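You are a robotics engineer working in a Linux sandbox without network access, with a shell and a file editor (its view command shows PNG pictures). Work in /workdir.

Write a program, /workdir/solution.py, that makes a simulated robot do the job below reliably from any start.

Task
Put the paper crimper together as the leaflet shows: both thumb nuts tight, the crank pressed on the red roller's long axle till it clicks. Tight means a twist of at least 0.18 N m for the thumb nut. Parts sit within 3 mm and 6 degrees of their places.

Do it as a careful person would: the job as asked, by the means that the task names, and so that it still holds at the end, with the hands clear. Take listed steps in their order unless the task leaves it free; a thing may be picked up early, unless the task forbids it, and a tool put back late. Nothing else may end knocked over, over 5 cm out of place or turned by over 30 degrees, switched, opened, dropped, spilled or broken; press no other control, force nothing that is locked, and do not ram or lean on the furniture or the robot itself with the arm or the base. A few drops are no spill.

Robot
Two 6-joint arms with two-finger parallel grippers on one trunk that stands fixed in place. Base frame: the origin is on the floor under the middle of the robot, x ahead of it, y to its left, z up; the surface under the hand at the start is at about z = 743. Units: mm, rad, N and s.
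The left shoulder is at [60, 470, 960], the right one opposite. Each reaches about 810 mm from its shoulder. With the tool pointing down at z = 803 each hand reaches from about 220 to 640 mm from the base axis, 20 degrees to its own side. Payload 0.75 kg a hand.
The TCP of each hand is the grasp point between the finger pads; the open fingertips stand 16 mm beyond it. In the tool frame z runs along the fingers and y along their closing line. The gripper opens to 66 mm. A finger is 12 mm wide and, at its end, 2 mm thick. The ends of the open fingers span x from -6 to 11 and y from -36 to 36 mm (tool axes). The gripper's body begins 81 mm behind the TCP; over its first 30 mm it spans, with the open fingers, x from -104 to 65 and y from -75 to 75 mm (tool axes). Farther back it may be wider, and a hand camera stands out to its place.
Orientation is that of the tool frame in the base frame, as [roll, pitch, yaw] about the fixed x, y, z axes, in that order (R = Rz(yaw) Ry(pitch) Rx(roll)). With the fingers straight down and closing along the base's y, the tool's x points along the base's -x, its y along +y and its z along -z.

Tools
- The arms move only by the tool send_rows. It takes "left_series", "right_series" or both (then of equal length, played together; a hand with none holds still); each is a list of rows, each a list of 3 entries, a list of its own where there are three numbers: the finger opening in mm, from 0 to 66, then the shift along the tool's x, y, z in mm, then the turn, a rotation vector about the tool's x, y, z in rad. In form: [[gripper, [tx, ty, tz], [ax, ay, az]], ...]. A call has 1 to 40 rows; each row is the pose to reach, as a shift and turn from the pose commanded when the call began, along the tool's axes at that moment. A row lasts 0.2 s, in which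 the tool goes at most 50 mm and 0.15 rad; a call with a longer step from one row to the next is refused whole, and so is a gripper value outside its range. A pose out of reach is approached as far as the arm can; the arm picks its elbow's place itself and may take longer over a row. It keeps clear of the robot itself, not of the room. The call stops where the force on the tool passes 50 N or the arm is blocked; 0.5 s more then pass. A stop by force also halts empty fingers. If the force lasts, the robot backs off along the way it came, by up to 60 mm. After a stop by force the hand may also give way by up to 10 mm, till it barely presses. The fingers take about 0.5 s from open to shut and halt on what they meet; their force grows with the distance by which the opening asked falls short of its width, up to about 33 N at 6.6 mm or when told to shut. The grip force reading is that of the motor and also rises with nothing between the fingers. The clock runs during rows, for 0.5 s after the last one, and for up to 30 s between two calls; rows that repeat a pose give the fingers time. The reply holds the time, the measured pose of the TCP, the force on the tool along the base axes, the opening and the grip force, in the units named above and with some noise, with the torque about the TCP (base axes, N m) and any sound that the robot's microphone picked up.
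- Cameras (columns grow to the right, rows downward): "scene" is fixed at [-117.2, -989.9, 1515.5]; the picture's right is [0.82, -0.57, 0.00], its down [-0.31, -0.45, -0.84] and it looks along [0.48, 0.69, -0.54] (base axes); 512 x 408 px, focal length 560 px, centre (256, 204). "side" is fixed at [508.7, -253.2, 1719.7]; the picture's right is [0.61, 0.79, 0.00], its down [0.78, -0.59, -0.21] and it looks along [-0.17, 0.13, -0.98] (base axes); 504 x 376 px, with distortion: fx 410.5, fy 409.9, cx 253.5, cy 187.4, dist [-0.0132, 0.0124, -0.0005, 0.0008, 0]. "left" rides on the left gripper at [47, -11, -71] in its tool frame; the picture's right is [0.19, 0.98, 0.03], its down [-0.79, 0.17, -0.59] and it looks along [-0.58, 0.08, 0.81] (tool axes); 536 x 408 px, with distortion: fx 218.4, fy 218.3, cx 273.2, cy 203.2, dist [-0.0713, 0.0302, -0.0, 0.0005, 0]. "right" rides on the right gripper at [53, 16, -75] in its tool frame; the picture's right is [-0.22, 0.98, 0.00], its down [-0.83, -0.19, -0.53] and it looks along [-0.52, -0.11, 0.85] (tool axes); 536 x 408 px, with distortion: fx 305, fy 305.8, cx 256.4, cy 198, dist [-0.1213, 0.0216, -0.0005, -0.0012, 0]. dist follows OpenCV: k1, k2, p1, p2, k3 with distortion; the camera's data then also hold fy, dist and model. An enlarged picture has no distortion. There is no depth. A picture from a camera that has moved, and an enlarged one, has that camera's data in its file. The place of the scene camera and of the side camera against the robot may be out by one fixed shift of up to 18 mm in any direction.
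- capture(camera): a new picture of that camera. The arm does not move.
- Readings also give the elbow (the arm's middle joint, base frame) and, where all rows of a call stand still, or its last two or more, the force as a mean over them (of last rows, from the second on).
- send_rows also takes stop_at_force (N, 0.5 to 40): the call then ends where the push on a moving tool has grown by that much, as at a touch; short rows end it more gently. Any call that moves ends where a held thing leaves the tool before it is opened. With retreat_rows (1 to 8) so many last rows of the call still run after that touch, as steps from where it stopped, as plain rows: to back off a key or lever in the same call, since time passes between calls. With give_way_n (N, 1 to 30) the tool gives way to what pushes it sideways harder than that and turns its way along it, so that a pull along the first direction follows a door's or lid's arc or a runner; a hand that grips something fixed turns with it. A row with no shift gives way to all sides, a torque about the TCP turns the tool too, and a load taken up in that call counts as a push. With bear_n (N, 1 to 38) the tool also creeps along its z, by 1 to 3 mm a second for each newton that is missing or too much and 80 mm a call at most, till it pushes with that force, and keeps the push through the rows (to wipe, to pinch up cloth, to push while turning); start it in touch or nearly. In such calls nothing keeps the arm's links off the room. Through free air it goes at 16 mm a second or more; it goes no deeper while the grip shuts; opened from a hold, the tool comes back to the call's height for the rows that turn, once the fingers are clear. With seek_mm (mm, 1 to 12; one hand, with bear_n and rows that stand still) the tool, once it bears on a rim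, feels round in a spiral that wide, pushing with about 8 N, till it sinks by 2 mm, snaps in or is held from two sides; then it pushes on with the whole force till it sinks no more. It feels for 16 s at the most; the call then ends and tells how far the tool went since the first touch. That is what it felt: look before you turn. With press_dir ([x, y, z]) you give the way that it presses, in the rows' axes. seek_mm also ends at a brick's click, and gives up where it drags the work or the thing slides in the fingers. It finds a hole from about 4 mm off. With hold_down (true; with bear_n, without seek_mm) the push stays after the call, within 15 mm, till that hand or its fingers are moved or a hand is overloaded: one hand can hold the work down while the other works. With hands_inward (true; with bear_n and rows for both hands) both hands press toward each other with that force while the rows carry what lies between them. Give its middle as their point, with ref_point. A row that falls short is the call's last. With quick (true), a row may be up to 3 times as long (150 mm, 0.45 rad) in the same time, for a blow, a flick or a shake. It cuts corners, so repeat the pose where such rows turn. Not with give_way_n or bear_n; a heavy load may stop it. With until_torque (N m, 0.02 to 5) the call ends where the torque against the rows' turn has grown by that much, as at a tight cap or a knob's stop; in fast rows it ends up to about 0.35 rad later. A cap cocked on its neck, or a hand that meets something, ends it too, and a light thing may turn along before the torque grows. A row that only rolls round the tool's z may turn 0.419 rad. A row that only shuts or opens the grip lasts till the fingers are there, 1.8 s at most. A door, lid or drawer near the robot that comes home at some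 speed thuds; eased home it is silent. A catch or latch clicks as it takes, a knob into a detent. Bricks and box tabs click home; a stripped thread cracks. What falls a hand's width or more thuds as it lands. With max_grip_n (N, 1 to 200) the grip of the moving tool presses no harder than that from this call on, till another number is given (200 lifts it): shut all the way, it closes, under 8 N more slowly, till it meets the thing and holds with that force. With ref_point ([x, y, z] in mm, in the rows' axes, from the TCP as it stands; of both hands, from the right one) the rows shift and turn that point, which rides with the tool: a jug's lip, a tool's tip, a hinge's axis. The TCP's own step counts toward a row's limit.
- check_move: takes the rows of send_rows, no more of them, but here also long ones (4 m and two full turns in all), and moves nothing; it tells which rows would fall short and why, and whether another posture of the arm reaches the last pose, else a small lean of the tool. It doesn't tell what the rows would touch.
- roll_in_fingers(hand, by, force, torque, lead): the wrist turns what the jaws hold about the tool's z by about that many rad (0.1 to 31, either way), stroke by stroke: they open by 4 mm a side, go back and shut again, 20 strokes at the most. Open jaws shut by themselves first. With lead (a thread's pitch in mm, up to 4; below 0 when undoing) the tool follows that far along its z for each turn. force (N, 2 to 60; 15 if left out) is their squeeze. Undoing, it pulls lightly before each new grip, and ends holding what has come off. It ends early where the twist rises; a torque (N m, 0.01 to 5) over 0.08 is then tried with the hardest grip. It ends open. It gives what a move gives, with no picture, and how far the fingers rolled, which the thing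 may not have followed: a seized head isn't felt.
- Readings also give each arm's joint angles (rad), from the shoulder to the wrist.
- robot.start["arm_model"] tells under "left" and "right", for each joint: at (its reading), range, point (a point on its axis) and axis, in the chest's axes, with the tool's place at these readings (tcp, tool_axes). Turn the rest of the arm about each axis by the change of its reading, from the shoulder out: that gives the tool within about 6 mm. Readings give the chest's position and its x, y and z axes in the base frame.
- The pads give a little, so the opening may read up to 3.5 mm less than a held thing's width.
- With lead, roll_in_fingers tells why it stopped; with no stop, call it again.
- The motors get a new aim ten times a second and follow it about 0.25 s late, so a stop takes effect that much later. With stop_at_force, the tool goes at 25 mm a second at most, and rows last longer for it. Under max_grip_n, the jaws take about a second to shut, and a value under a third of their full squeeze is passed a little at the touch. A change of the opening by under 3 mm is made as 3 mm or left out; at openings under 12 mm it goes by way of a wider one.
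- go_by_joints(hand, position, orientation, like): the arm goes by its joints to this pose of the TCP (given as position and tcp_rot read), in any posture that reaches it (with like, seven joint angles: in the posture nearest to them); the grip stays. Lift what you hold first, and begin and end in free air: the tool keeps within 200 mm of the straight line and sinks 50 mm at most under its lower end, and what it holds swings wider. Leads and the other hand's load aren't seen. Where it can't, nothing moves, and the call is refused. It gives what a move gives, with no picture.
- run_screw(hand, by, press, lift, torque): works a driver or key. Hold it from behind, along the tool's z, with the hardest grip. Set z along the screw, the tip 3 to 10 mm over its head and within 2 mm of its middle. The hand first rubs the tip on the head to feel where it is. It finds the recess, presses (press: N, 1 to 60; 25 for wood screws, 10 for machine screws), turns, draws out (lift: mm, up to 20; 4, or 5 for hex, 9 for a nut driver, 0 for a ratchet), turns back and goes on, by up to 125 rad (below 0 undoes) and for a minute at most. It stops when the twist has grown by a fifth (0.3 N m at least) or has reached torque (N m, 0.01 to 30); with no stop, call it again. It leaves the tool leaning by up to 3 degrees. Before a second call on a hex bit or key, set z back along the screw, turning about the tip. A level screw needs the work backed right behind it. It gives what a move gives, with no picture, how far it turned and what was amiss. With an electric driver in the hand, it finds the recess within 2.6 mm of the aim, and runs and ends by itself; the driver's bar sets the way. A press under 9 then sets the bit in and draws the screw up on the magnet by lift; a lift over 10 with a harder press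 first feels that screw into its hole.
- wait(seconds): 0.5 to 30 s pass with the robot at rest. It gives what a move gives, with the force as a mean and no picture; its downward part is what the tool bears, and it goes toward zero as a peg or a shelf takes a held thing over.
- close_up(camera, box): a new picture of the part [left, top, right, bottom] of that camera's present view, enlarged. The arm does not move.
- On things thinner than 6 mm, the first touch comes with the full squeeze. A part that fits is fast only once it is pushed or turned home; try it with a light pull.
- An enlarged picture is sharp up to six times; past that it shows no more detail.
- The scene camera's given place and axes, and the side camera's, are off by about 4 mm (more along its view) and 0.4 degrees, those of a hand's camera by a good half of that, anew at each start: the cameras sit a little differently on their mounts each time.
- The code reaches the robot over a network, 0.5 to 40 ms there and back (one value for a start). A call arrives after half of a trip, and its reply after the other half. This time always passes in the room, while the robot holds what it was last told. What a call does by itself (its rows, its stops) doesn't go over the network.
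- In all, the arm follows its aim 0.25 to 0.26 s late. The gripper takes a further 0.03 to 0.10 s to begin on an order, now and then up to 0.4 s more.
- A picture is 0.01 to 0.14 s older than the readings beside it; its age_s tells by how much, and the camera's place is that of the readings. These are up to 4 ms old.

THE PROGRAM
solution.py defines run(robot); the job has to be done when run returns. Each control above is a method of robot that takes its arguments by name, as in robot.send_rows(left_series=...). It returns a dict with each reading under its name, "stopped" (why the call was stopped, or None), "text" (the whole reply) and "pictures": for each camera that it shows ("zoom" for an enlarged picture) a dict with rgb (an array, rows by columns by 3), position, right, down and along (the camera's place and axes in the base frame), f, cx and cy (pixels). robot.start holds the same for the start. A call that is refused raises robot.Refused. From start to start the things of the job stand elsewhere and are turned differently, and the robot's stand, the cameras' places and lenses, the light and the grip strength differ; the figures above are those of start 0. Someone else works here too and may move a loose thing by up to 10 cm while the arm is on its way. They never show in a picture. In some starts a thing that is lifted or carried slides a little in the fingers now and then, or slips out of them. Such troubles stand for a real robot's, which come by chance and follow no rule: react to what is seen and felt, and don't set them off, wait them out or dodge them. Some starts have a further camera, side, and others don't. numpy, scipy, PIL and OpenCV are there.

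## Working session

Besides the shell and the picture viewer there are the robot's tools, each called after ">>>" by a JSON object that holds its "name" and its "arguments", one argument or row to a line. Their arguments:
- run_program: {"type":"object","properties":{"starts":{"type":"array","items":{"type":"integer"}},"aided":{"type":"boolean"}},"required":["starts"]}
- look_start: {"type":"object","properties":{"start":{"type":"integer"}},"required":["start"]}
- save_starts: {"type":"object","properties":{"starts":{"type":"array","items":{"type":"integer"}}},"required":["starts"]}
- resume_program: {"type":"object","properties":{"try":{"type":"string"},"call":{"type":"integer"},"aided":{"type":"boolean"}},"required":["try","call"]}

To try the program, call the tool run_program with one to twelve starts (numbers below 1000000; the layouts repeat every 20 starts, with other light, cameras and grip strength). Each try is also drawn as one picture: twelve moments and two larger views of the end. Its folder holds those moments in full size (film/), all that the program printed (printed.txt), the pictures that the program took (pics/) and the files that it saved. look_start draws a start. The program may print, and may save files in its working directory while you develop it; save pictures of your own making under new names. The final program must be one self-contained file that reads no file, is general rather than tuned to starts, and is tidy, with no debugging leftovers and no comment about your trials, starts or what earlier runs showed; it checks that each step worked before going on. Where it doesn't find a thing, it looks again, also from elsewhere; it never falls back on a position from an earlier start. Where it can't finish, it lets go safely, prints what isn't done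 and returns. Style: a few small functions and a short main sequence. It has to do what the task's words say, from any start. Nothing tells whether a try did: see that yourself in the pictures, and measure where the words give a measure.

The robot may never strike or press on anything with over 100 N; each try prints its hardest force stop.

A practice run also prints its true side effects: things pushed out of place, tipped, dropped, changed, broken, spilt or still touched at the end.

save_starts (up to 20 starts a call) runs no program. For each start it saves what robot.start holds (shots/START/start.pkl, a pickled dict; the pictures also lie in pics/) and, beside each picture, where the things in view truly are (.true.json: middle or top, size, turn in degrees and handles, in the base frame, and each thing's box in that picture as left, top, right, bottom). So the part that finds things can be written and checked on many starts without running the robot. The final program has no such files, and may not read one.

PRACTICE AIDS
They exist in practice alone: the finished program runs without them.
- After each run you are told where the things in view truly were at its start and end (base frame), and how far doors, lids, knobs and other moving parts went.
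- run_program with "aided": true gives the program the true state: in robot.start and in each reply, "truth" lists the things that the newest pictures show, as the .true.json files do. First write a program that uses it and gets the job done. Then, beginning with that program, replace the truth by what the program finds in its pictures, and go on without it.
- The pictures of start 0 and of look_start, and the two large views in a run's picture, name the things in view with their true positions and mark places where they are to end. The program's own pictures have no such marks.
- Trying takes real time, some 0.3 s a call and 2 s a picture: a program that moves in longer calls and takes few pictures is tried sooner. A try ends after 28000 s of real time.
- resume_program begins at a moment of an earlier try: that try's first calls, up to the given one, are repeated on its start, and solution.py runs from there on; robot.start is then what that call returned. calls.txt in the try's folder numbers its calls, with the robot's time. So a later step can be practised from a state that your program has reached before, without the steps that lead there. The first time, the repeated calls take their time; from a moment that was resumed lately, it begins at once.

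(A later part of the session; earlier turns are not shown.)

```bash
. /workdir/env.sh; wc -l src/*.py tools/*; cat env.sh; cat src/a_geometry.py src/b_shapes.py
```

```text
   78 src/a_geometry.py
  166 src/b_shapes.py
  152 src/c_vision.py
   63 src/d_filter.py
  196 src/e_arm.py
  130 src/f_parts.py
  135 src/g_bench.py
  137 src/h_moving.py
  157 src/i_planning.py
  275 src/j_skills.py
   18 src/z_main.py
   12 tools/build.py
  124 tools/dev.py
   14 tools/ed.py
    3 tools/ev
    3 tools/lg
   34 tools/lib.py
    6 tools/mv.py
   13 tools/off.py
   49 tools/shapecal.py
   14 tools/sheet.py
   17 tools/show.py
 1796 total
cd /workdir; export PYTHONPATH=$PYTHONPATH:/workdir/tools OMP_NUM_THREADS=1
sq() { tr -s ' ' | sed 's/\[ /[/g' | cut -c1-${W:-190}; }
"""Assembles the paper crimper: rollers, bearing blocks, bridge, thumb nuts, crank.

Every part has a small solid model whose edges are fitted to the hand cameras' pictures. One Kalman filter turns
these fits into the parts' poses, the kit's size and the arms' own errors. Units: mm, rad, N.
"""
import itertools
import re
from contextlib import suppress
from dataclasses import dataclass
from functools import cached_property, lru_cache
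from types import SimpleNamespace

import cv2
import numpy as np
from numpy.linalg import inv, norm
from scipy import ndimage
from scipy.spatial import ConvexHull

# ---------------------------------------------------------------------------------------------------- geometry

X, Y, Z = np.eye(3)


def unit(v):
    return v / np.maximum(norm(v, axis=-1, keepdims=True), 1e-9)


def shift(*p):
    T = np.eye(4)
    T[:3, 3] = np.hstack(p)
    return T


def turn(v):
    T = np.eye(4)
    T[:3, :3] = cv2.Rodrigues(np.array(v, float))[0]
    return T


def turn_vector(T):
    return cv2.Rodrigues(np.ascontiguousarray(T[:3, :3]))[0].ravel()


def placed(T, p):
    """The pose with T's orientation at the point p."""
    return shift(p - T[:3, 3]) @ T


def carry(T, points):
    return points @ T[:3, :3].T + T[:3, 3]


def nudged(T, step):
    return T @ shift(step[:3]) @ turn(step[3:])


def gap(A, B):
    """The shift and turn, along A's own axes, that lead from A to B."""
    D = inv(A) @ B
    return np.r_[D[:3, 3], turn_vector(D)]


def swing(a, b):
    """The least turn that takes the direction a to b."""
    axis = np.cross(a, b)
    return turn(unit(axis) * np.arctan2(norm(axis), np.dot(a, b)))


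def heading(v):
    return np.arctan2(v[..., 1], v[..., 0])


def around(count, span=2 * np.pi):
    return np.arange(count) * span / count


def face_up(face):
    return turn(np.pi * X) if face[2] < -0.999 else swing(face, Z)
# ------------------------------------------------------------------------------------------------------ shapes

TEAL, RED, YELLOW, BRASS, ORANGE, BLACK, WHITE, STEEL, HOLE = range(9)
FAR = 20.0


def box(paint, xs, ys, zs):
    return paint, np.array(list(itertools.product(xs, ys, zs)), float)


def lathe(paint, axis, profile, at=(0, 0), sides=20):
    """A solid of revolution about the x (0) or z (2) axis; profile lists (place along the axis, radius)."""
    a = around(sides) + np.pi / sides
    rings = [np.c_[at[0] + r * np.cos(a), at[1] + r * np.sin(a), np.full(sides, h)] for h, r in profile]
    return paint, np.roll(np.vstack(rings), axis + 1, axis=1)


class Shape:
    """A union of painted convex solids. Its edges are sampled at that spacing and are true to about that grain."""

    def __init__(self, solids, spacing=2.5, grain=0.25):
        self.spacing, self.grain = spacing, grain
        self.paints = np.array([paint for paint, _ in solids])
        self.hulls = [ConvexHull(corners) for _, corners in solids]
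        self.planes = [np.unique(hull.equations.round(5), axis=0) for hull in self.hulls]
        self.corners = np.vstack([corners for _, corners in solids])
        self.radius = norm(self.corners, axis=1).max()

    def distances(self, points):
        """About how far each point (row) lies outside each solid (column)."""
        return np.stack([(points @ f[:, :3].T + f[:, 3]).max(1) for f in self.planes], 1)

    def entries(self, eye, points, grow=0.0):
        """Where the ray from eye (0) through each point (1) enters each solid; inf where it misses."""
        found = []
        for f in self.planes:
            start, rate = f[:, :3] @ eye + f[:, 3] - grow, (points - eye) @ f[:, :3].T + 1e-12
            t = -start / rate
            first, last = np.where(rate < 0, t, 0).max(1), np.where(rate > 0, t, np.inf).min(1)
            found.append(np.where(first < last, first, np.inf))
        return np.stack(found, 1)

    @cached_property
    def edges(self):
        """Points along all edges, each with its direction, the normals of its two faces and its solid."""
        rows = []
        for k, hull in enumerate(self.hulls):
            normals = hull.equations[:, :3]
            for (a, corner), b in np.ndenumerate(hull.neighbors):
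                if a < b and normals[a] @ normals[b] < 0.9999:
                    p, q = hull.points[np.delete(hull.simplices[a], corner)]
                    n = max(1, round(norm(q - p) / self.spacing))
                    rows += [np.r_[p + (q - p) * (i + 0.5) / n, unit(q - p), normals[a], normals[b], k] for i in range(n)]
        rows = np.array(rows)
        rows = rows[(self.distances(rows[:, :3]) < 0.05).sum(1) == 1]
        return *np.split(rows[:, :12], 4, axis=1), rows[:, 12].astype(int)

    @cached_property
    def dots(self):
        points = np.vstack([self.corners, self.edges[0]])
        return points[np.unique(points // (1.6 * self.spacing), axis=0, return_index=True)[1]]

    def nearest(self, points):
        """How near the points come, up to FAR."""
        near = ((points > self.corners.min(0) - FAR) & (points < self.corners.max(0) + FAR)).all(1)
        return self.distances(points[near]).min(initial=FAR) if near.any() else FAR

    def outline(self, eye):
        """The edge points that show from eye, with their directions, outward normals and paints."""
        points, along, one, other, solid = self.edges
        sight = unit(eye - points)
        a, b = (sight * one).sum(1), (sight * other).sum(1)
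        crease = (np.minimum(a, b) > 0.15) & ((one * other).sum(1) < 0.5)
        keep = np.flatnonzero(((a * b < 0) | crease) & (np.abs((sight * along).sum(1)) < 0.97))
        entries = self.entries(eye, points[keep])
        entries[np.arange(len(keep)), solid[keep]] = np.inf
        keep = keep[entries.min(1) > 1]
        out = unit(np.cross(along[keep], sight[keep]))
        out *= np.sign((out * (one + other)[keep]).sum(1))[:, None]
        return points[keep], along[keep], out, self.paints[solid[keep]]

    def paint_seen(self, eye, points):
        entries = self.entries(eye, points)
        return np.where(np.isfinite(entries.min(1)), self.paints[entries.argmin(1)], -1)


def clearance(one, others):
    """The room, up to FAR, between a body (a shape with its pose) and other bodies."""
    (shape, pose), room = one, FAR
    for other, there in others:
        T = inv(pose) @ there
        if norm(T[:3, 3]) < shape.radius + other.radius + FAR:
            room = min(room, shape.nearest(carry(T, other.dots)), other.nearest(carry(inv(T), shape.dots)))
    return room


def behind(bodies, eye, points):
    """Which of the points some body hides from the eye."""
    found = np.zeros(len(points), bool)
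    for shape, pose in bodies:
        start, ends = carry(inv(pose), eye), carry(inv(pose), points)
        near = norm(np.cross(unit(ends - start), start), axis=1) < shape.radius + 2
        if near.any():
            found[near] |= (abs(shape.entries(start, ends[near], 1.0) - 0.52) < 0.48).any(1)
    return found


# The kit at its nominal size. In the frame x runs along the rollers to the crank's side, the shelf is at -y.
UPRIGHT_X, STUD_Y, POST_TOP, STUD_TOP, RED_Z, YELLOW_Z = 66.0, 11.9, 112.6, 134.5, 54.0, 84.0
BRIDGE_TOP, THREAD = 120.8, 5.8
FINGERTIP = (16.0, (-2.0, 8.0), (0.0, 1.7))


def frame_shape():
    solids = [box(TEAL, (-79.8, 79.8), (-49.6, 49.6), (0, 11)), box(WHITE, (-52.2, 52.2), (-50.1, -18.8), (64.5, 66)),
              box(WHITE, (-45, 45), (-40, -36.5), (8, 65))]
    for side in (-1, 1):
        xs = (60.2 * side, 71.9 * side)
        stud = ((POST_TOP - 1, 2.9), (STUD_TOP - 0.8, 2.9), (STUD_TOP, 2.2))
        solids += [box(TEAL, xs, (-7, 7), (8, 49.8)), lathe(STEEL, 2, stud, (UPRIGHT_X * side, STUD_Y * side), 12)]
        for y in (-1, 1):
            flare = [(x, y * width, z) for x in xs for width, z in ((18.3, 49.5), (30.2, 10), (15, 10))]
            solids += [box(TEAL, xs, (4.5 * y, 18.3 * y), (8, POST_TOP)), (TEAL, np.array(flare))]
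    return Shape(solids, 3.5)


def roller_shape(paint, axle_end):
    return Shape([lathe(paint, 0, ((-54.3, 13.8), (-53.3, 15.4), (53.3, 15.4), (54.3, 13.8))),
                  lathe(STEEL, 0, ((-57.3, 7.8), (57.3, 7.8)), sides=12), lathe(STEEL, 0, ((-74.6, 3.8), (axle_end, 3.8)), sides=12)])


def block_shape():
    flanges = [box(BRASS, (6.7 * side, 9.25 * side), (-8.85, 8.85), (-6.15, 12.15)) for side in (-1, 1)]
    return Shape(flanges + [box(BRASS, (-6.9, 6.9), (-3.85, 3.85), (-12.2, 12.15))], 1.2)


def bridge_shape():
    holes = [lathe(HOLE, 2, ((-4.1, 3.7), (4.1, 3.7)), (UPRIGHT_X * side, STUD_Y * side), 16) for side in (-1, 1)]
    return Shape([box(TEAL, (-78, 78), (-20, 20), (-4, 4))] + holes)


def nut_shape():
    return Shape([lathe(BLACK, 2, ((-2.5, 12.2), (-1.8, 12.9), (6.3, 12.9), (7, 12.2)), sides=40),
                  lathe(BLACK, 2, ((-7, 8), (-1, 8))), lathe(HOLE, 2, ((-7.1, 3.4), (7.1, 3.4)))], 1.5, 0.5)


def crank_shape():
    """The origin is the hub's middle; its bore opens to -x and the knob stands off along y."""
    knob = ((13, 5), (15.6, 9), (37.5, 9), (40, 6.5))
    return Shape([lathe(STEEL, 0, ((-10, 9), (10.3, 9))), box(STEEL, (7.4, 10.3), (3, 34), (-5, 5)),
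                  lathe(ORANGE, 0, ((7.4, 5), (14, 5)), (34, 0), 12), lathe(ORANGE, 0, knob, (34, 0))], 1.5)


def finger_solids(width, profile):
    """Both fingers; profile lists places along the tool's z with their spans in x and, from the opening, in y."""
    return [(BLACK, np.array([(x, side * (width / 2 + y), z) for z, xs, ys in profile for x in xs for y in ys]))
            for side in (-1, 1)]


@lru_cache
def hand_shape(width, camera):
    fingers = finger_solids(width, (FINGERTIP, (-50, (-26, 22), (5, 31)), (-78, (-26, 22), (5, 31))))
    body = [box(BLACK, (-28, 28), (-75, 75), (-102, -77)), box(BLACK, (-104, -20), (-25, 25), (-150, -98)),
            box(BLACK, (-35, 35), (-35, 35), (-235, -100))]
    housing = carry(nudged(np.eye(4), camera), box(BLACK, (-12, 12), (-12, 12), (-24, -1))[1])
    return Shape(fingers + body + [(BLACK, housing)], 4)
```

```bash
. /workdir/env.sh; cat src/c_vision.py src/d_filter.py
```

```text
# ------------------------------------------------------------------------------------------------------ vision

# Weights on log red, green and blue that make a paint stand out from the board and the table.
TINTS = {TEAL: (-1, 1, 0), RED: (1, -1, 0), YELLOW: (0, 1, -1), BRASS: (0.2, 0.8, -1), ORANGE: (1, -0.3, -0.7),
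         BLACK: (0, 0, -1)}


class View:
    """A picture without distortion. Poses of shapes are given in its camera's axes."""

    def __init__(self, picture):
        self.rgb = picture["rgb"].astype(np.float32) + 15
        self.size = np.array(self.rgb.shape[1::-1])
        self.f, self.centre = picture["f"], np.array([picture["cx"], picture["cy"]]) - 0.5
        self.logs = np.log(cv2.GaussianBlur(self.rgb, (0, 0), 0.8))

    @cached_property
    def colour_bins(self):
        r, g, b = np.moveaxis(self.logs, 2, 0)
        bins = ((r - g) * 16 + 24, (b - g) * 16 + 24, (self.logs.max(2) - 2.7) * 7)
        return np.ravel_multi_index([x.astype(int) for x in bins], (48, 48, 21), mode="clip").astype(np.float32)

    def pixels(self, points):
        return self.centre + self.f * points[..., :2] / np.maximum(points[..., 2:], 1e-3)

    def rays(self, pixels):
        return np.concatenate([(pixels - self.centre) / self.f, np.ones(pixels.shape[:-1] + (1,))], -1)

    def holds(self, pixels):
        return ((pixels > 3) & (pixels < self.size - 4)).all(-1)

    def tint(self, paint):
        return self.logs @ np.float32(TINTS[paint])


def sample(image, pixels, how=cv2.INTER_LINEAR):
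    return cv2.remap(image, pixels.astype(np.float32), None, how, borderMode=cv2.BORDER_REPLICATE)


def contour(view, shape, T, hidden, most=360):
    """The shape's edge points in the picture, with their normals and the pixels that a mm makes across them."""
    points, along, out, paints = shape.outline(inv(T)[:3, 3])
    keep = np.flatnonzero(view.holds(view.pixels(carry(T, points))) & ~hidden(carry(T, points)))
    shown = len(keep) / max(len(points), 1)
    keep = keep[np.linspace(0, len(keep) - 1, min(most, len(keep))).astype(int)]
    points, along, out = points[keep], along[keep], out[keep]
    at = view.pixels(carry(T, points))
    tangent = unit(view.pixels(carry(T, points + 0.1 * along)) - at)
    normal = tangent[:, ::-1] * (1, -1)
    gain = 10 * ((view.pixels(carry(T, points + 0.1 * out)) - at) * normal).sum(1)
    return SimpleNamespace(at=at, tangent=tangent, normal=normal * np.sign(gain)[:, None], gain=np.abs(gain), shown=shown,
                           paints=paints[keep], jacobian=np.c_[out, np.cross(points, out)] * np.abs(gain)[:, None])


def across(edge, offsets):
    return edge.at[:, None] + offsets[:, None] * edge.normal[:, None]


def paint_odds(view, shape, T, edge, lines, width):
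    """How likely each pixel of the lines shows its edge's paint, by the colours on both sides of the contour."""
    probes = across(edge, np.array([-3 * width - 2, -width - 2, -1.5, 2, width + 3, 3 * width + 4]))
    back = inv(T)
    seen = shape.paint_seen(back[:3, 3], carry(back, view.rays(probes).reshape(-1, 3))).reshape(-1, 6)
    known, asked = (sample(view.colour_bins, p, cv2.INTER_NEAREST).astype(int) for p in (probes, lines))
    odds = np.zeros(asked.shape)
    for paint in np.unique(edge.paints):
        own = edge.paints == paint
        counts = [np.bincount(known[own][side], minlength=48 * 48 * 21) / max(side.sum(), 1)
                  for side in (seen[own] == paint, seen[own] != paint)]
        blur = (0, 1.5, 1.5, 4) if paint < BLACK else (0, 1, 1, 1)
        inner, outer = ndimage.gaussian_filter(np.reshape(counts, (2, 48, 48, 21)), blur, truncate=3).reshape(2, -1)
        odds[own] = (inner[asked[own]] + 3e-6) / (inner[asked[own]] + outer[asked[own]] + 1e-5)
    return odds, seen[:, 3] != edge.paints


def edge_candidates(view, shape, T, edge, width):
    """Adds to the contour the colour steps that lie across it: their offsets and how well they suit."""
    step = width / 2
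    offsets = np.arange(-13, 14) * step
    lines = across(edge, offsets)
    image = cv2.GaussianBlur(view.rgb, (0, 0), max(0.7, 0.35 * width))
    before, on, after = (sample(image, lines + k * width * edge.tangent[:, None]) for k in (-1, 0, 1))
    colours = (before + on + after) / 3
    slope = norm(np.gradient(colours, axis=1), axis=2)
    left, right = np.roll(slope, 1, 1), np.roll(slope, -1, 1)
    peak = (slope >= left) & (slope > right) & (np.abs(offsets) <= 8 * step)
    edge.offsets = offsets + peak * step * 0.5 * (left - right) / np.minimum(left - 2 * slope + right, -1e-6)
    contrast = np.maximum(slope - 0.3 * norm(after - before, axis=2), 0) / colours.mean(2)
    odds, edge.outer = paint_odds(view, shape, T, edge, lines, width)
    odds = ndimage.uniform_filter1d(odds, 3, axis=1)
    inside, outside = np.roll(odds, 3, 1), np.roll(odds, -3, 1)
    suits = inside * np.where(edge.outer[:, None], 1.03 - outside, 0.25 * outside)
    edge.scores = peak * suits ** 2 * contrast / (contrast + 0.03)


def fit(view, shape, start, expected, spread, hidden, width):
    """Draws the shape from start onto the picture's edges, given the pose expected and its covariance.

    Gives the pose, the information that the edges add, the share of the outline that shows and how much of it is met.
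    """
    T, prior, last = start, inv(spread), False
    while True:
        edge = contour(view, shape, T, hidden)
        if len(edge.at) < 15:
            return SimpleNamespace(pose=T, information=0 * prior, shown=0.0, met=0.0)
        finest = max(1.0, shape.grain * np.median(edge.gain))
        width = max(width, finest)
        edge_candidates(view, shape, T, edge, width)
        J, step, off = edge.jacobian, np.zeros(6), gap(expected, T)
        for reach in (2, 1.5, 1, 1, 1, 1):
            pull = edge.scores * np.exp(-0.5 * ((edge.offsets - (J @ step)[:, None]) / (reach * width)) ** 2)
            support = pull.sum(1) / (pull.sum(1) + 0.1)
            misses = (pull * edge.offsets).sum(1) / (pull.sum(1) + 1e-9)
            weights = support * min(1, 60 / (support.sum() + 1)) / (width * finest)
            information = J.T @ (J * weights[:, None])
            step = np.linalg.solve(information + prior, J.T @ (weights * misses) - prior @ off)
        T = nudged(T, step)
        if last:
            met = (support * edge.outer).sum() / max(edge.outer.sum(), 10)
            return SimpleNamespace(pose=T, information=information, shown=edge.shown, met=met)
        last, width = width == finest, 0.6 * width


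def spots(view, paint, radius, allowed, count):
    """The rows and columns about which a patch of that radius stands out most in the paint's tint."""
    tint = view.tint(paint)
    tint = np.maximum(tint, np.median(tint[allowed]) + 0.15)
    response = cv2.GaussianBlur(tint, (0, 0), 0.5 * radius) - cv2.GaussianBlur(tint, (0, 0), 1.5 * radius)
    dy, dx = np.gradient(response)
    (yy, xy), xx = np.gradient(dy), np.gradient(dx, axis=1)
    roundness = np.clip(4 * (xx * yy - xy ** 2) / ((xx + yy) ** 2 + 1e-12), 0, 1)
    ranks = response * (roundness ** 0.5 if paint >= BRASS else 1)
    peaks = (response == ndimage.maximum_filter(response, int(1.5 * radius) + 1)) & (ranks > 0.06) & allowed
    return [tuple(cell) for cell in np.argwhere(peaks)[np.argsort(-ranks[peaks])[:count]]]


def slide(view, shape, paint, poses, hidden, reach):
    """Shifts each pose across the picture to where the paint's outline suits best; gives them best first."""
    grid = np.array(list(itertools.product(np.linspace(-reach, reach, 21), repeat=2)))
    margin = max(2.0, reach / 10)
    tint, found = cv2.GaussianBlur(view.tint(paint), (0, 0), margin / 2), []
    for T in poses:
        edge, back = contour(view, shape, T, hidden, 150), inv(T)
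        inner, outer = edge.at - margin * edge.normal, edge.at + margin * edge.normal
        a, b = (shape.paint_seen(back[:3, 3], carry(back, view.rays(p))) == paint for p in (inner, outer))
        sign = a.astype(float) - b
        if sign.any():
            steps = sample(tint, inner + grid[:, None]) - sample(tint, outer + grid[:, None])
            scores = np.tanh(steps / 0.25) @ sign / (np.abs(sign).sum() + 5)
            middle = edge.at.mean(0)
            found.append((scores.max(), swing(view.rays(middle), view.rays(middle + grid[scores.argmax()])) @ T))
    return [T for _, T in sorted(found, key=lambda item: -item[0])]
# -------------------------------------------------------------------------------------------------- estimation


class Belief:
    """A Kalman filter over all that is uncertain. Each owner keeps its slice of the vector x."""

    def __init__(self):
        self.x, self.P = np.zeros(0), np.zeros((0, 0))

    def add(self, sigmas):
        at = slice(len(self.x), len(self.x) + len(sigmas))
        self.x, self.P = np.pad(self.x, (0, len(sigmas))), np.pad(self.P, (0, len(sigmas)))
        self.P[at, at] = np.diag(np.square(sigmas))
        return at

    def slope(self, function):
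        x, value, columns = self.x, function(), []
        for self.x in x + 2e-4 * np.eye(len(x)):
            columns.append((function() - value) / 2e-4)
        self.x = x
        return np.array(columns).T

    def spread(self, pose):
        """The covariance of pose(), along its own axes."""
        now = pose()
        J = self.slope(lambda: gap(now, pose()))
        return J @ self.P @ J.T

    def learn(self, misfit):
        """Takes in that each entry of misfit() should be zero, give or take one."""
        before = self.x
        for _ in range(2):
            J = self.slope(misfit)
            gain = self.P @ J.T @ inv(J @ self.P @ J.T + np.eye(len(J)))
            self.x = before + gain @ (J @ (self.x - before) - misfit())
        rest = np.eye(len(self.x)) - gain @ J
        self.P = rest @ self.P @ rest.T + gain @ gain.T

    def replace(self, at, function):
        F = np.eye(len(self.x))
        F[at] = self.slope(function)
        self.x[at], self.P = function(), F @ self.P @ F.T

    def fade(self, at, keep, spread):
        """Keeps only that share of what is known about a slice and fills up with the covariance given."""
        self.x[at] *= keep
        self.P[at] *= keep
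        self.P[:, at] *= keep
        self.P[at, at] += (1 - keep ** 2) * spread


def doubt(mm, rad):
    return np.diag(np.square(np.r_[np.ones(3) * mm, np.ones(3) * rad]))


def axial_doubt(axis, across, along, spin, tilt):
    """A pose's covariance that sets one of its directions apart."""
    own = np.outer(axis, axis)
    return np.kron(np.diag([across, tilt]) ** 2, np.eye(3) - own) + np.kron(np.diag([along, spin]) ** 2, own)


def level_doubt(pose, across, height, yaw, tilt):
    return axial_doubt(pose[2, :3], across, height, yaw, tilt)
```

```bash
. /workdir/env.sh; cat src/e_arm.py src/f_parts.py
```

```text
# -------------------------------------------------------------------------------------------------------- arms

OPEN = 66.0
PLAY = doubt(0.3, 0.002)
# A joint's aim has to lead it: to bear the arm's weight, to overcome friction, and to press with a torque.
WEIGHT = np.array([0, -12, 5, 0, -4, 0]) / 1000
FRICTION = np.array([2.6, 14, 6, 2.6, 3.5, 3.5]) / 1000
STIFFNESS = np.array([80, 400, 300, 100, 150, 8]) * 1000
FOREARM = Shape([box(BLACK, (-32, 32), (-32, 32), (0, 300))], 10)


class Mishap(Exception):
    """Something didn't go as planned."""


def expect(condition, otherwise):
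    if not condition:
        raise Mishap(otherwise)


def pose_from(x, y, z, position):
    return placed(turn(turn_vector(np.c_[x, y, z])), np.array(position))


def camera_reading(picture):
    return pose_from(picture["right"], picture["down"], picture["along"], picture["position"])


class Arm:
    """One arm. Joint angles are the motors' readings; poses are where the hand truly is, as far as that is known."""

    def __init__(self, robot, name, belief, sounds):
        self.robot, self.name, self.belief, self.sounds = robot, name, belief, sounds
        model = robot.start["arm_model"][name]
        points = np.array([*np.array(model["point"])[[1, 3, 5]], model["tcp"]])
        self.shoulder = points[0] + np.round(robot.start["chest position"])
        self.lengths = norm(np.diff(points, axis=0), axis=1)
        self.offsets = belief.add((0.015, 0.015, 0.025, 0.05, 0.05, 0.05))
        self.flex = belief.add((0.006, 0.006, 0.006))
        self.base = belief.add((3, 3, 3))
        self.mount_error = belief.add((2.5, 2.5, 2.5, 0.006, 0.006, 0.006))
        self.play = belief.add(np.sqrt(PLAY.diagonal()))
        self.q, self.opening, self.gazes, self.haven = np.zeros(6), OPEN, [], None
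        self.lead, self.friction = WEIGHT, FRICTION
        self.read(robot.start)
        self.aim, self.lens = self.q, robot.start["pictures"][name]
        self.mount = inv(self.links(self.q)[-1]) @ camera_reading(self.lens)
        self.home = self.solve(shift(self.shoulder + (240, 0, 110)) @ turn(np.pi * Y))

    def links(self, q):
        """The poses of elbow and tool."""
        upper, fore, hand = self.lengths
        elbow = shift(self.shoulder) @ turn(q[0] * Z) @ turn(q[1] * Y) @ shift(upper * Z) @ turn(q[2] * Y)
        return elbow, elbow @ shift(fore * Z) @ turn(q[3] * Z) @ turn(q[4] * Y) @ shift(hand * Z) @ turn(q[5] * Z)

    def solve(self, tool):
        """The joint angles for a tool pose, or for a stack of them."""
        upper, fore, hand = self.lengths
        wrist = tool[..., :3, 3] - hand * tool[..., :3, 2] - self.shoulder
        bend = np.arccos(np.clip(((wrist ** 2).sum(-1) - upper ** 2 - fore ** 2) / (2 * upper * fore), -1, 1))
        pitch = np.arccos(unit(wrist)[..., 2]) + np.arctan2(upper * np.sin(bend), fore + upper * np.cos(bend))
        out = unit(wrist * (1, 1, 0))
        along, side = np.sin(pitch)[..., None] * out + np.cos(pitch)[..., None] * Z, np.cross(Z, out)
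        R = np.stack([np.cross(side, along), side, along], -2) @ tool[..., :3, :3]
        return np.stack([heading(out), pitch - bend, bend, heading(R[..., 2]), np.arccos(np.clip(R[..., 2, 2], -1, 1)),
                         heading(R[..., 2, :] * (-1, 1, 1))], -1)

    def joint_errors(self, q):
        loads = np.sin([q[1], q[1] + q[2], q[1] + q[2] + q[4]]) * self.belief.x[self.flex]
        return self.belief.x[self.offsets] + (0, loads[0], loads[1], 0, loads[2], 0)

    def pose(self, q=None):
        q, x = self.q if q is None else q, self.belief.x
        return nudged(shift(x[self.base]) @ self.links(q + self.joint_errors(q))[-1], x[self.play])

    def angles(self, pose):
        q = self.solve(nudged(shift(-self.belief.x[self.base]) @ pose, -self.belief.x[self.play]))
        return q - self.joint_errors(q - self.joint_errors(q))

    def strain(self, tools):
        """How awkward each of these tool poses is; infinite where the arm can't take it."""
        waist, lean, bend, twist, pitch, roll = np.moveaxis(self.solve(tools) - self.belief.x[self.offsets], -1, 0)
        tilt = np.arccos(np.clip(-tools[..., 2, 2], -1, 1))
        able = (abs(waist) < 2) & (abs(lean) < 1.45) & (bend > 0.4) & (bend < 2.5) & (abs(twist) < 1.25) & (tilt < 0.9)
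        able &= (pitch > 0.3) & (pitch < np.where(abs(roll) > 2.1, 1.65, 2.05)) & (abs(roll) < 2.85)
        singular = (np.maximum(0.85 - bend, 0) / 0.3) ** 2 + (np.maximum(0.55 - pitch, 0) / 0.2) ** 2
        return np.where(able, (tilt / 0.5) ** 2 + singular + (roll / 2.9) ** 4, np.inf)

    def eye(self):
        """The camera's pose in the tool's axes."""
        return nudged(self.mount, self.belief.x[self.mount_error])

    def camera(self):
        return self.pose() @ self.eye()

    def hand(self, width):
        return hand_shape(round(width), tuple(gap(np.eye(4), self.mount)))

    def bodies(self, tool, width):
        return [(self.hand(width), tool), (FOREARM, self.links(self.solve(tool))[0])]

    def note(self, tool):
        q = self.solve(tool)
        self.belief.fade(self.play, np.exp(-norm(q - self.q) / 0.7), PLAY)
        self.q = q

    def read(self, reply):
        roll, pitch, yaw = reply[self.name + "_tcp_rot"]
        self.note(shift(reply[self.name + "_position"]) @ turn(yaw * Z) @ turn(pitch * Y) @ turn(roll * X))
        self.width, self.force, self.moment = (reply[f"{self.name}_{key}"] for key in ("gripper_width", "force", "moment"))
        self.sounds += re.findall("snap|pop", str(reply.get("heard")))
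        return reply

    def zoom(self, points):
        """A close-up that takes in these points, given in the camera's axes."""
        size, (k1, k2, *_) = np.array(self.lens["rgb"].shape[1::-1]), self.lens.get("dist", (0, 0))
        flat = points[:, :2] / np.maximum(points[:, 2:], 1)
        r2 = np.minimum((flat ** 2).sum(1, keepdims=True), 2)
        pixels = np.clip((self.lens["cx"], self.lens["cy"]) + self.lens["f"] * flat * (1 + k1 * r2 + k2 * r2 ** 2), 0, size)
        half = size * max((np.ptp(pixels, axis=0) / size).max(), 1 / 6) / 2
        middle = np.clip((pixels.min(0) + pixels.max(0)) / 2, half, size - half)
        corners = np.r_[middle - half, middle + half].round().astype(int).tolist()
        picture = self.robot.close_up(camera=self.name, box=corners)["pictures"]["zoom"]
        self.note(camera_reading(picture) @ inv(self.mount))
        return View(picture)

    def send(self, aims, **options):
        """Plays a list of joint aims as rows; tells whether one of the options ended them early."""
        for first in range(0, len(aims), 40):
            back = inv(self.links(self.aim)[-1])
            steps = [back @ self.links(q)[-1] for q in aims[first:first + 40]]
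            rows = [[float(self.opening), T[:3, 3].tolist(), turn_vector(T).tolist()] for T in steps]
            reply = self.read(self.robot.send_rows(**{self.name + "_series": rows}, **options))
            stop = reply["stopped"] or ("out of reach" if "out of reach" in reply["text"] else None)
            self.aim = self.q if stop else aims[first + len(rows) - 1]
            if stop and (not options or "left the tool" in stop):
                raise Mishap(f"the {self.name} arm stopped: {stop}")
            if stop:
                return True
        return False

    def rows_between(self, start, end, pace=1.0):
        """Joint aims from start to end, short enough for one row each."""
        tools = [self.links(q)[-1] for q in np.linspace(start, end, 6)]
        steps = np.array([gap(A, B) for A, B in zip(tools, tools[1:])])
        count = 5 * max(norm(steps[:, :3], axis=1).max() / 44, norm(steps[:, 3:], axis=1).max() / 0.14) / pace
        return list(np.linspace(start, end, int(count) + 2)[1:])

    def learn_lead(self, start, senses):
        """Learns from a free move, which took the joints from start in these senses, how far their aims have to lead."""
        followed = np.clip((self.q - start) * senses / 0.002, 0.3, 1)
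        error = followed * (self.aim - self.q - self.lead - self.friction * senses)
        self.lead = self.lead + 0.6 * error
        self.friction = np.clip(self.friction + 0.08 * error * senses, 0.5 * FRICTION, 2 * FRICTION)

    def move(self, *stops, pace=1.0):
        """Goes through free air by way of these joint angles."""
        start = [self.q, *stops][-2]
        senses = np.tanh((stops[-1] - start) / 0.0005)
        aims = [self.aim] + [q + self.lead + self.friction * senses for q in stops]
        rows = [q for a, b in zip(aims, aims[1:]) for q in self.rows_between(a, b, pace)]
        self.send(rows[:-1] + self.rows_between([self.aim, *rows][-2], rows[-1], 0.4))
        self.learn_lead(start, senses)

    def glide(self, pose, pace=0.2, free=True):
        """Goes straight to a pose."""
        now, start = self.pose(), self.q
        way = gap(now, pose)
        count = int(max(norm(way[:3]) / 44, norm(way[3:]) / 0.14) / pace) + 1
        path = np.unwrap([self.angles(nudged(now, way * share)) for share in np.linspace(0, 1, count + 1)], axis=0)
        senses = np.tanh(np.gradient(path, axis=0) * count / 0.0005)
        aims = path + self.lead + self.friction * senses
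        self.send(self.rows_between(self.aim, aims[0]) + list(aims[1:]))
        if free:
            self.learn_lead(start, senses[-1])

    def press(self, force):
        """Presses with that force on what the hand touches."""
        slopes = [(self.pose(self.q + 1e-4 * joint) - self.pose())[:3, 3] / 1e-4 for joint in np.eye(6)]
        torques = np.dot(slopes, force)
        self.send(self.rows_between(self.aim, self.q + self.lead + torques / STIFFNESS + self.friction * np.tanh(torques / 1000), 0.2))

    def roll(self, angle, step=0.4, **options):
        turns = np.linspace(0, angle, int(abs(angle) / step) + 2)[1:]
        return self.send([self.aim + (0, 0, 0, 0, 0, a) for a in turns], **options)

    def grip(self, opening):
        self.opening = opening
        self.send([self.aim] * 2)

    def go_home(self):
        """Goes the last bit home by an absolute command, after which the aim is known exactly."""
        position = self.links(self.home)[-1][:3, 3].tolist()
        self.read(self.robot.go_by_joints(hand=self.name, position=position, orientation=[np.pi, 0, np.pi],
                                          like=np.insert(self.home, 2, 0).tolist()))
        self.aim = self.home
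# ------------------------------------------------------------------------------------------------------- parts


@dataclass(eq=False)
class Kind:
    """What is known about a sort of part, at the kit's nominal size."""
    shape: Shape
    paint: int                  # It is spotted by a patch of this paint,
    patch: float                # of this radius,
    heart: tuple = (0, 0, 0)    # about this point.
    faces: tuple = (Z,)         # It lies with one of these directions up,
    yaws: tuple = (0,)          # and looks different at each of these yaws.
    spin: int = None            # It is round about this axis.
    trust: float = 0.3          # Its model's edges count this much.
    holds: tuple = ()           # It is gripped at a point, along a closing line, over a width, at a toll,
    depth: float = 6            # with the fingertips this far past the point.
    seats: tuple = ()           # It belongs at one of these poses in the frame,
    way: tuple = (0, 0, 1)      # comes in from this side
    entry: float = 0            # and first meets the frame this far from its seat.
    leans: tuple = ((0,), (0,))  # There the hand has room with these slopes along the frame's x and y.


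def turned(pose, axis, count):
    return [pose @ turn(angle * axis) for angle in around(count)]


def round_holds(places, width, count, most):
    """Holds on a cylinder about x, with closing lines up to most steps off the level."""
    return [((x, 0, 0), turn(2 * np.pi * k / count * X)[:3, 1], width, abs(x - places[0]) / 10)
            for x in places for k in range(-most, most + 1)]


ROUGH = 4.0  # The toll of a hold that serves to carry a part but not to fit it.
FRAME = Kind(frame_shape(), TEAL, 45, (0, 0, 30), yaws=around(24), trust=1,
             holds=[((x, 0, 66), Y, 36.6, 0) for x in (-UPRIGHT_X, UPRIGHT_X)])
RED_ROLLER = Kind(roller_shape(RED, 94), RED, 18, yaws=around(24), spin=0, trust=0.15,
                  holds=round_holds((0, -12, 12), 30, 30, 3), depth=5, seats=turned(shift(RED_Z * Z), X, 30),
                  entry=POST_TOP + 4 - RED_Z, leans=((-0.2, 0, 0.2), (0.45,)))
YELLOW_ROLLER = Kind(roller_shape(YELLOW, 74.6), YELLOW, 18, yaws=around(12, np.pi), spin=0, trust=0.15,
                     holds=round_holds((0,), 30, 30, 3), depth=7,
                     seats=[T for end in turned(shift(YELLOW_Z * Z), Z, 2) for T in turned(end, X, 30)],
                     entry=POST_TOP + 4 - YELLOW_Z, leans=((-0.36, 0, 0.36), (-0.2, 0.2)))
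BLOCK = Kind(block_shape(), BRASS, 11, faces=(Z, X, Y, -Z, -X, -Y), yaws=around(16), trust=0.7,
             holds=[((0, 0, 8), X, 18.5, 0), ((0, 0, 0), Z, 24.4, 0), ((6, 0, 3), Y, 17.7, ROUGH), ((-6, 0, 3), Y, 17.7, ROUGH),
                    ((0, 0, 3), unit(Y + X), 25, 1.5 * ROUGH), ((0, 0, 3), unit(Y - X), 25, 1.5 * ROUGH)],
             seats=turned(shift(UPRIGHT_X, 0, POST_TOP - 12.15), Z, 2), entry=24.4, leans=((0,), (-0.5, 0, 0.5)))
BRIDGE = Kind(bridge_shape(), TEAL, 25, yaws=around(16, np.pi), holds=[((0, 0, 0), Y, 40, 0), ((0, 0, 6), Y, 40, 2)], depth=7,
              seats=turned(shift((POST_TOP + 4.1) * Z), Z, 2), entry=STUD_TOP - POST_TOP, leans=((-0.5, 0, 0.5), (0,)))
NUT = Kind(nut_shape(), BLACK, 13, faces=(Z, -Z, X), yaws=around(8), spin=2,
           holds=[((0, 0, z), turn(angle * Z)[:3, 0], 26, toll) for z, toll in ((2, 0), (-1.5, 2)) for angle in around(6, np.pi)],
           seats=turned(shift(UPRIGHT_X, STUD_Y, BRIDGE_TOP + THREAD + 7), Z, 12), entry=STUD_TOP - BRIDGE_TOP - THREAD)
CRANK = Kind(crank_shape(), ORANGE, 11, (26, 34, 0), (Z, -Z), around(16), trust=0.2,
             holds=round_holds((-4.5,), 18, 24, 2), depth=4.5, seats=turned(shift(88, 0, RED_Z), X, 24),
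             way=(1, 0, 0), entry=16.5, leans=((0.58,), (-0.3, 0, 0.3)))


class Part:
    """A piece of the kit. Its pose is estimated against what bears it: the board, a hand or the frame."""

    def __init__(self, belief, board, name, kind):
        self.belief, self.name, self.kind, self.shape = belief, name, kind, kind.shape
        self.error = belief.add(np.zeros(6))
        self.found, self.bearer, self.offset = False, board, np.eye(4)

    def pose(self):
        return self.bearer.pose() @ nudged(self.offset, self.belief.x[self.error])

    def assume(self, bearer, pose, spread):
        self.found, self.bearer, self.offset = True, bearer, inv(bearer.pose()) @ pose
        self.belief.fade(self.error, 0, spread)

    def loosen(self, spread):
        self.belief.P[self.error, self.error] += spread

    def pass_to(self, bearer, spread):
        offset = inv(bearer.pose()) @ self.pose()
        self.belief.replace(self.error, lambda: gap(offset, inv(bearer.pose()) @ self.pose()))
        self.bearer, self.offset = bearer, offset
        self.loosen(spread)


# ------------------------------------------------------------------------------------------------------- board

CELL = 2.5
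GRID = np.moveaxis(np.mgrid[100:850:CELL, -750:750:CELL, 0:1], 0, -1)[:, :, 0]
STAND = Shape([box(BLACK, (-100, 172), (-650, 650), (600, 835))], 30)
TABLE = Shape([box(BLACK, (0, 1000), (-900, 900), (-100, 0))], 300)
LEAFLET = Shape([(WHITE, np.array([(x + 0.65 * z, y, z) for x in (20, 300) for y in (-380, 380) for z in (0, 275)]))], 15)


def cells(points):
    """The column and row of the grid under each point."""
    return ((points - GRID[0, 0]) / CELL)[..., 1::-1]


def lookup(chart, points):
    column, row = np.moveaxis(cells(points).round().astype(int), -1, 0)
    return chart[np.clip(row, 0, len(chart) - 1), np.clip(column, 0, len(chart.T) - 1)]


class Board:
    """The purple board: its height, its outline and where it is bare. The leaflet leans behind its far edge."""

    def __init__(self, belief):
        self.belief, self.height = belief, belief.add((8,))
        self.bare = np.zeros(GRID.shape[:2], bool)
        self.inside = np.zeros(GRID.shape[:2])
        self.far_edge = shift(440 * X)

    def pose(self):
        return shift(0, 0, 750 + self.belief.x[self.height])

    def walls(self):
        return [(STAND, np.eye(4)), (LEAFLET, self.pose() @ self.far_edge)]

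    def note(self, above, visible):
        """Takes in a picture that is laid out on the grid."""
        r, g, b = np.moveaxis(above.logs, 2, 0)
        purple = visible & (b - g > 0.15) & (b - r > 0) & (r - g > -0.25 * (b - g))
        self.bare |= ndimage.binary_erosion(purple)
        patches, count = ndimage.label(ndimage.binary_dilation(ndimage.binary_opening(self.bare, iterations=3), iterations=2))
        if count:
            largest = patches == np.bincount(patches[patches > 0]).argmax()
            corners = cv2.boxPoints(cv2.minAreaRect(np.float32(GRID[largest][:, :2]))).astype(float)
            yaw = (heading(corners[1] - corners[0]) + np.pi / 4) % (np.pi / 2) - np.pi / 4
            middle = shift(corners.mean(0), 0) @ turn(yaw * Z)
            half = abs(carry(inv(middle), np.r_[corners[0], 0]))
            self.inside = (half - abs(carry(inv(middle), GRID)))[..., :2].min(-1)
            if half[0] > 140 and half[1] > 250:
                self.far_edge = middle @ shift(half[0] * X)
```

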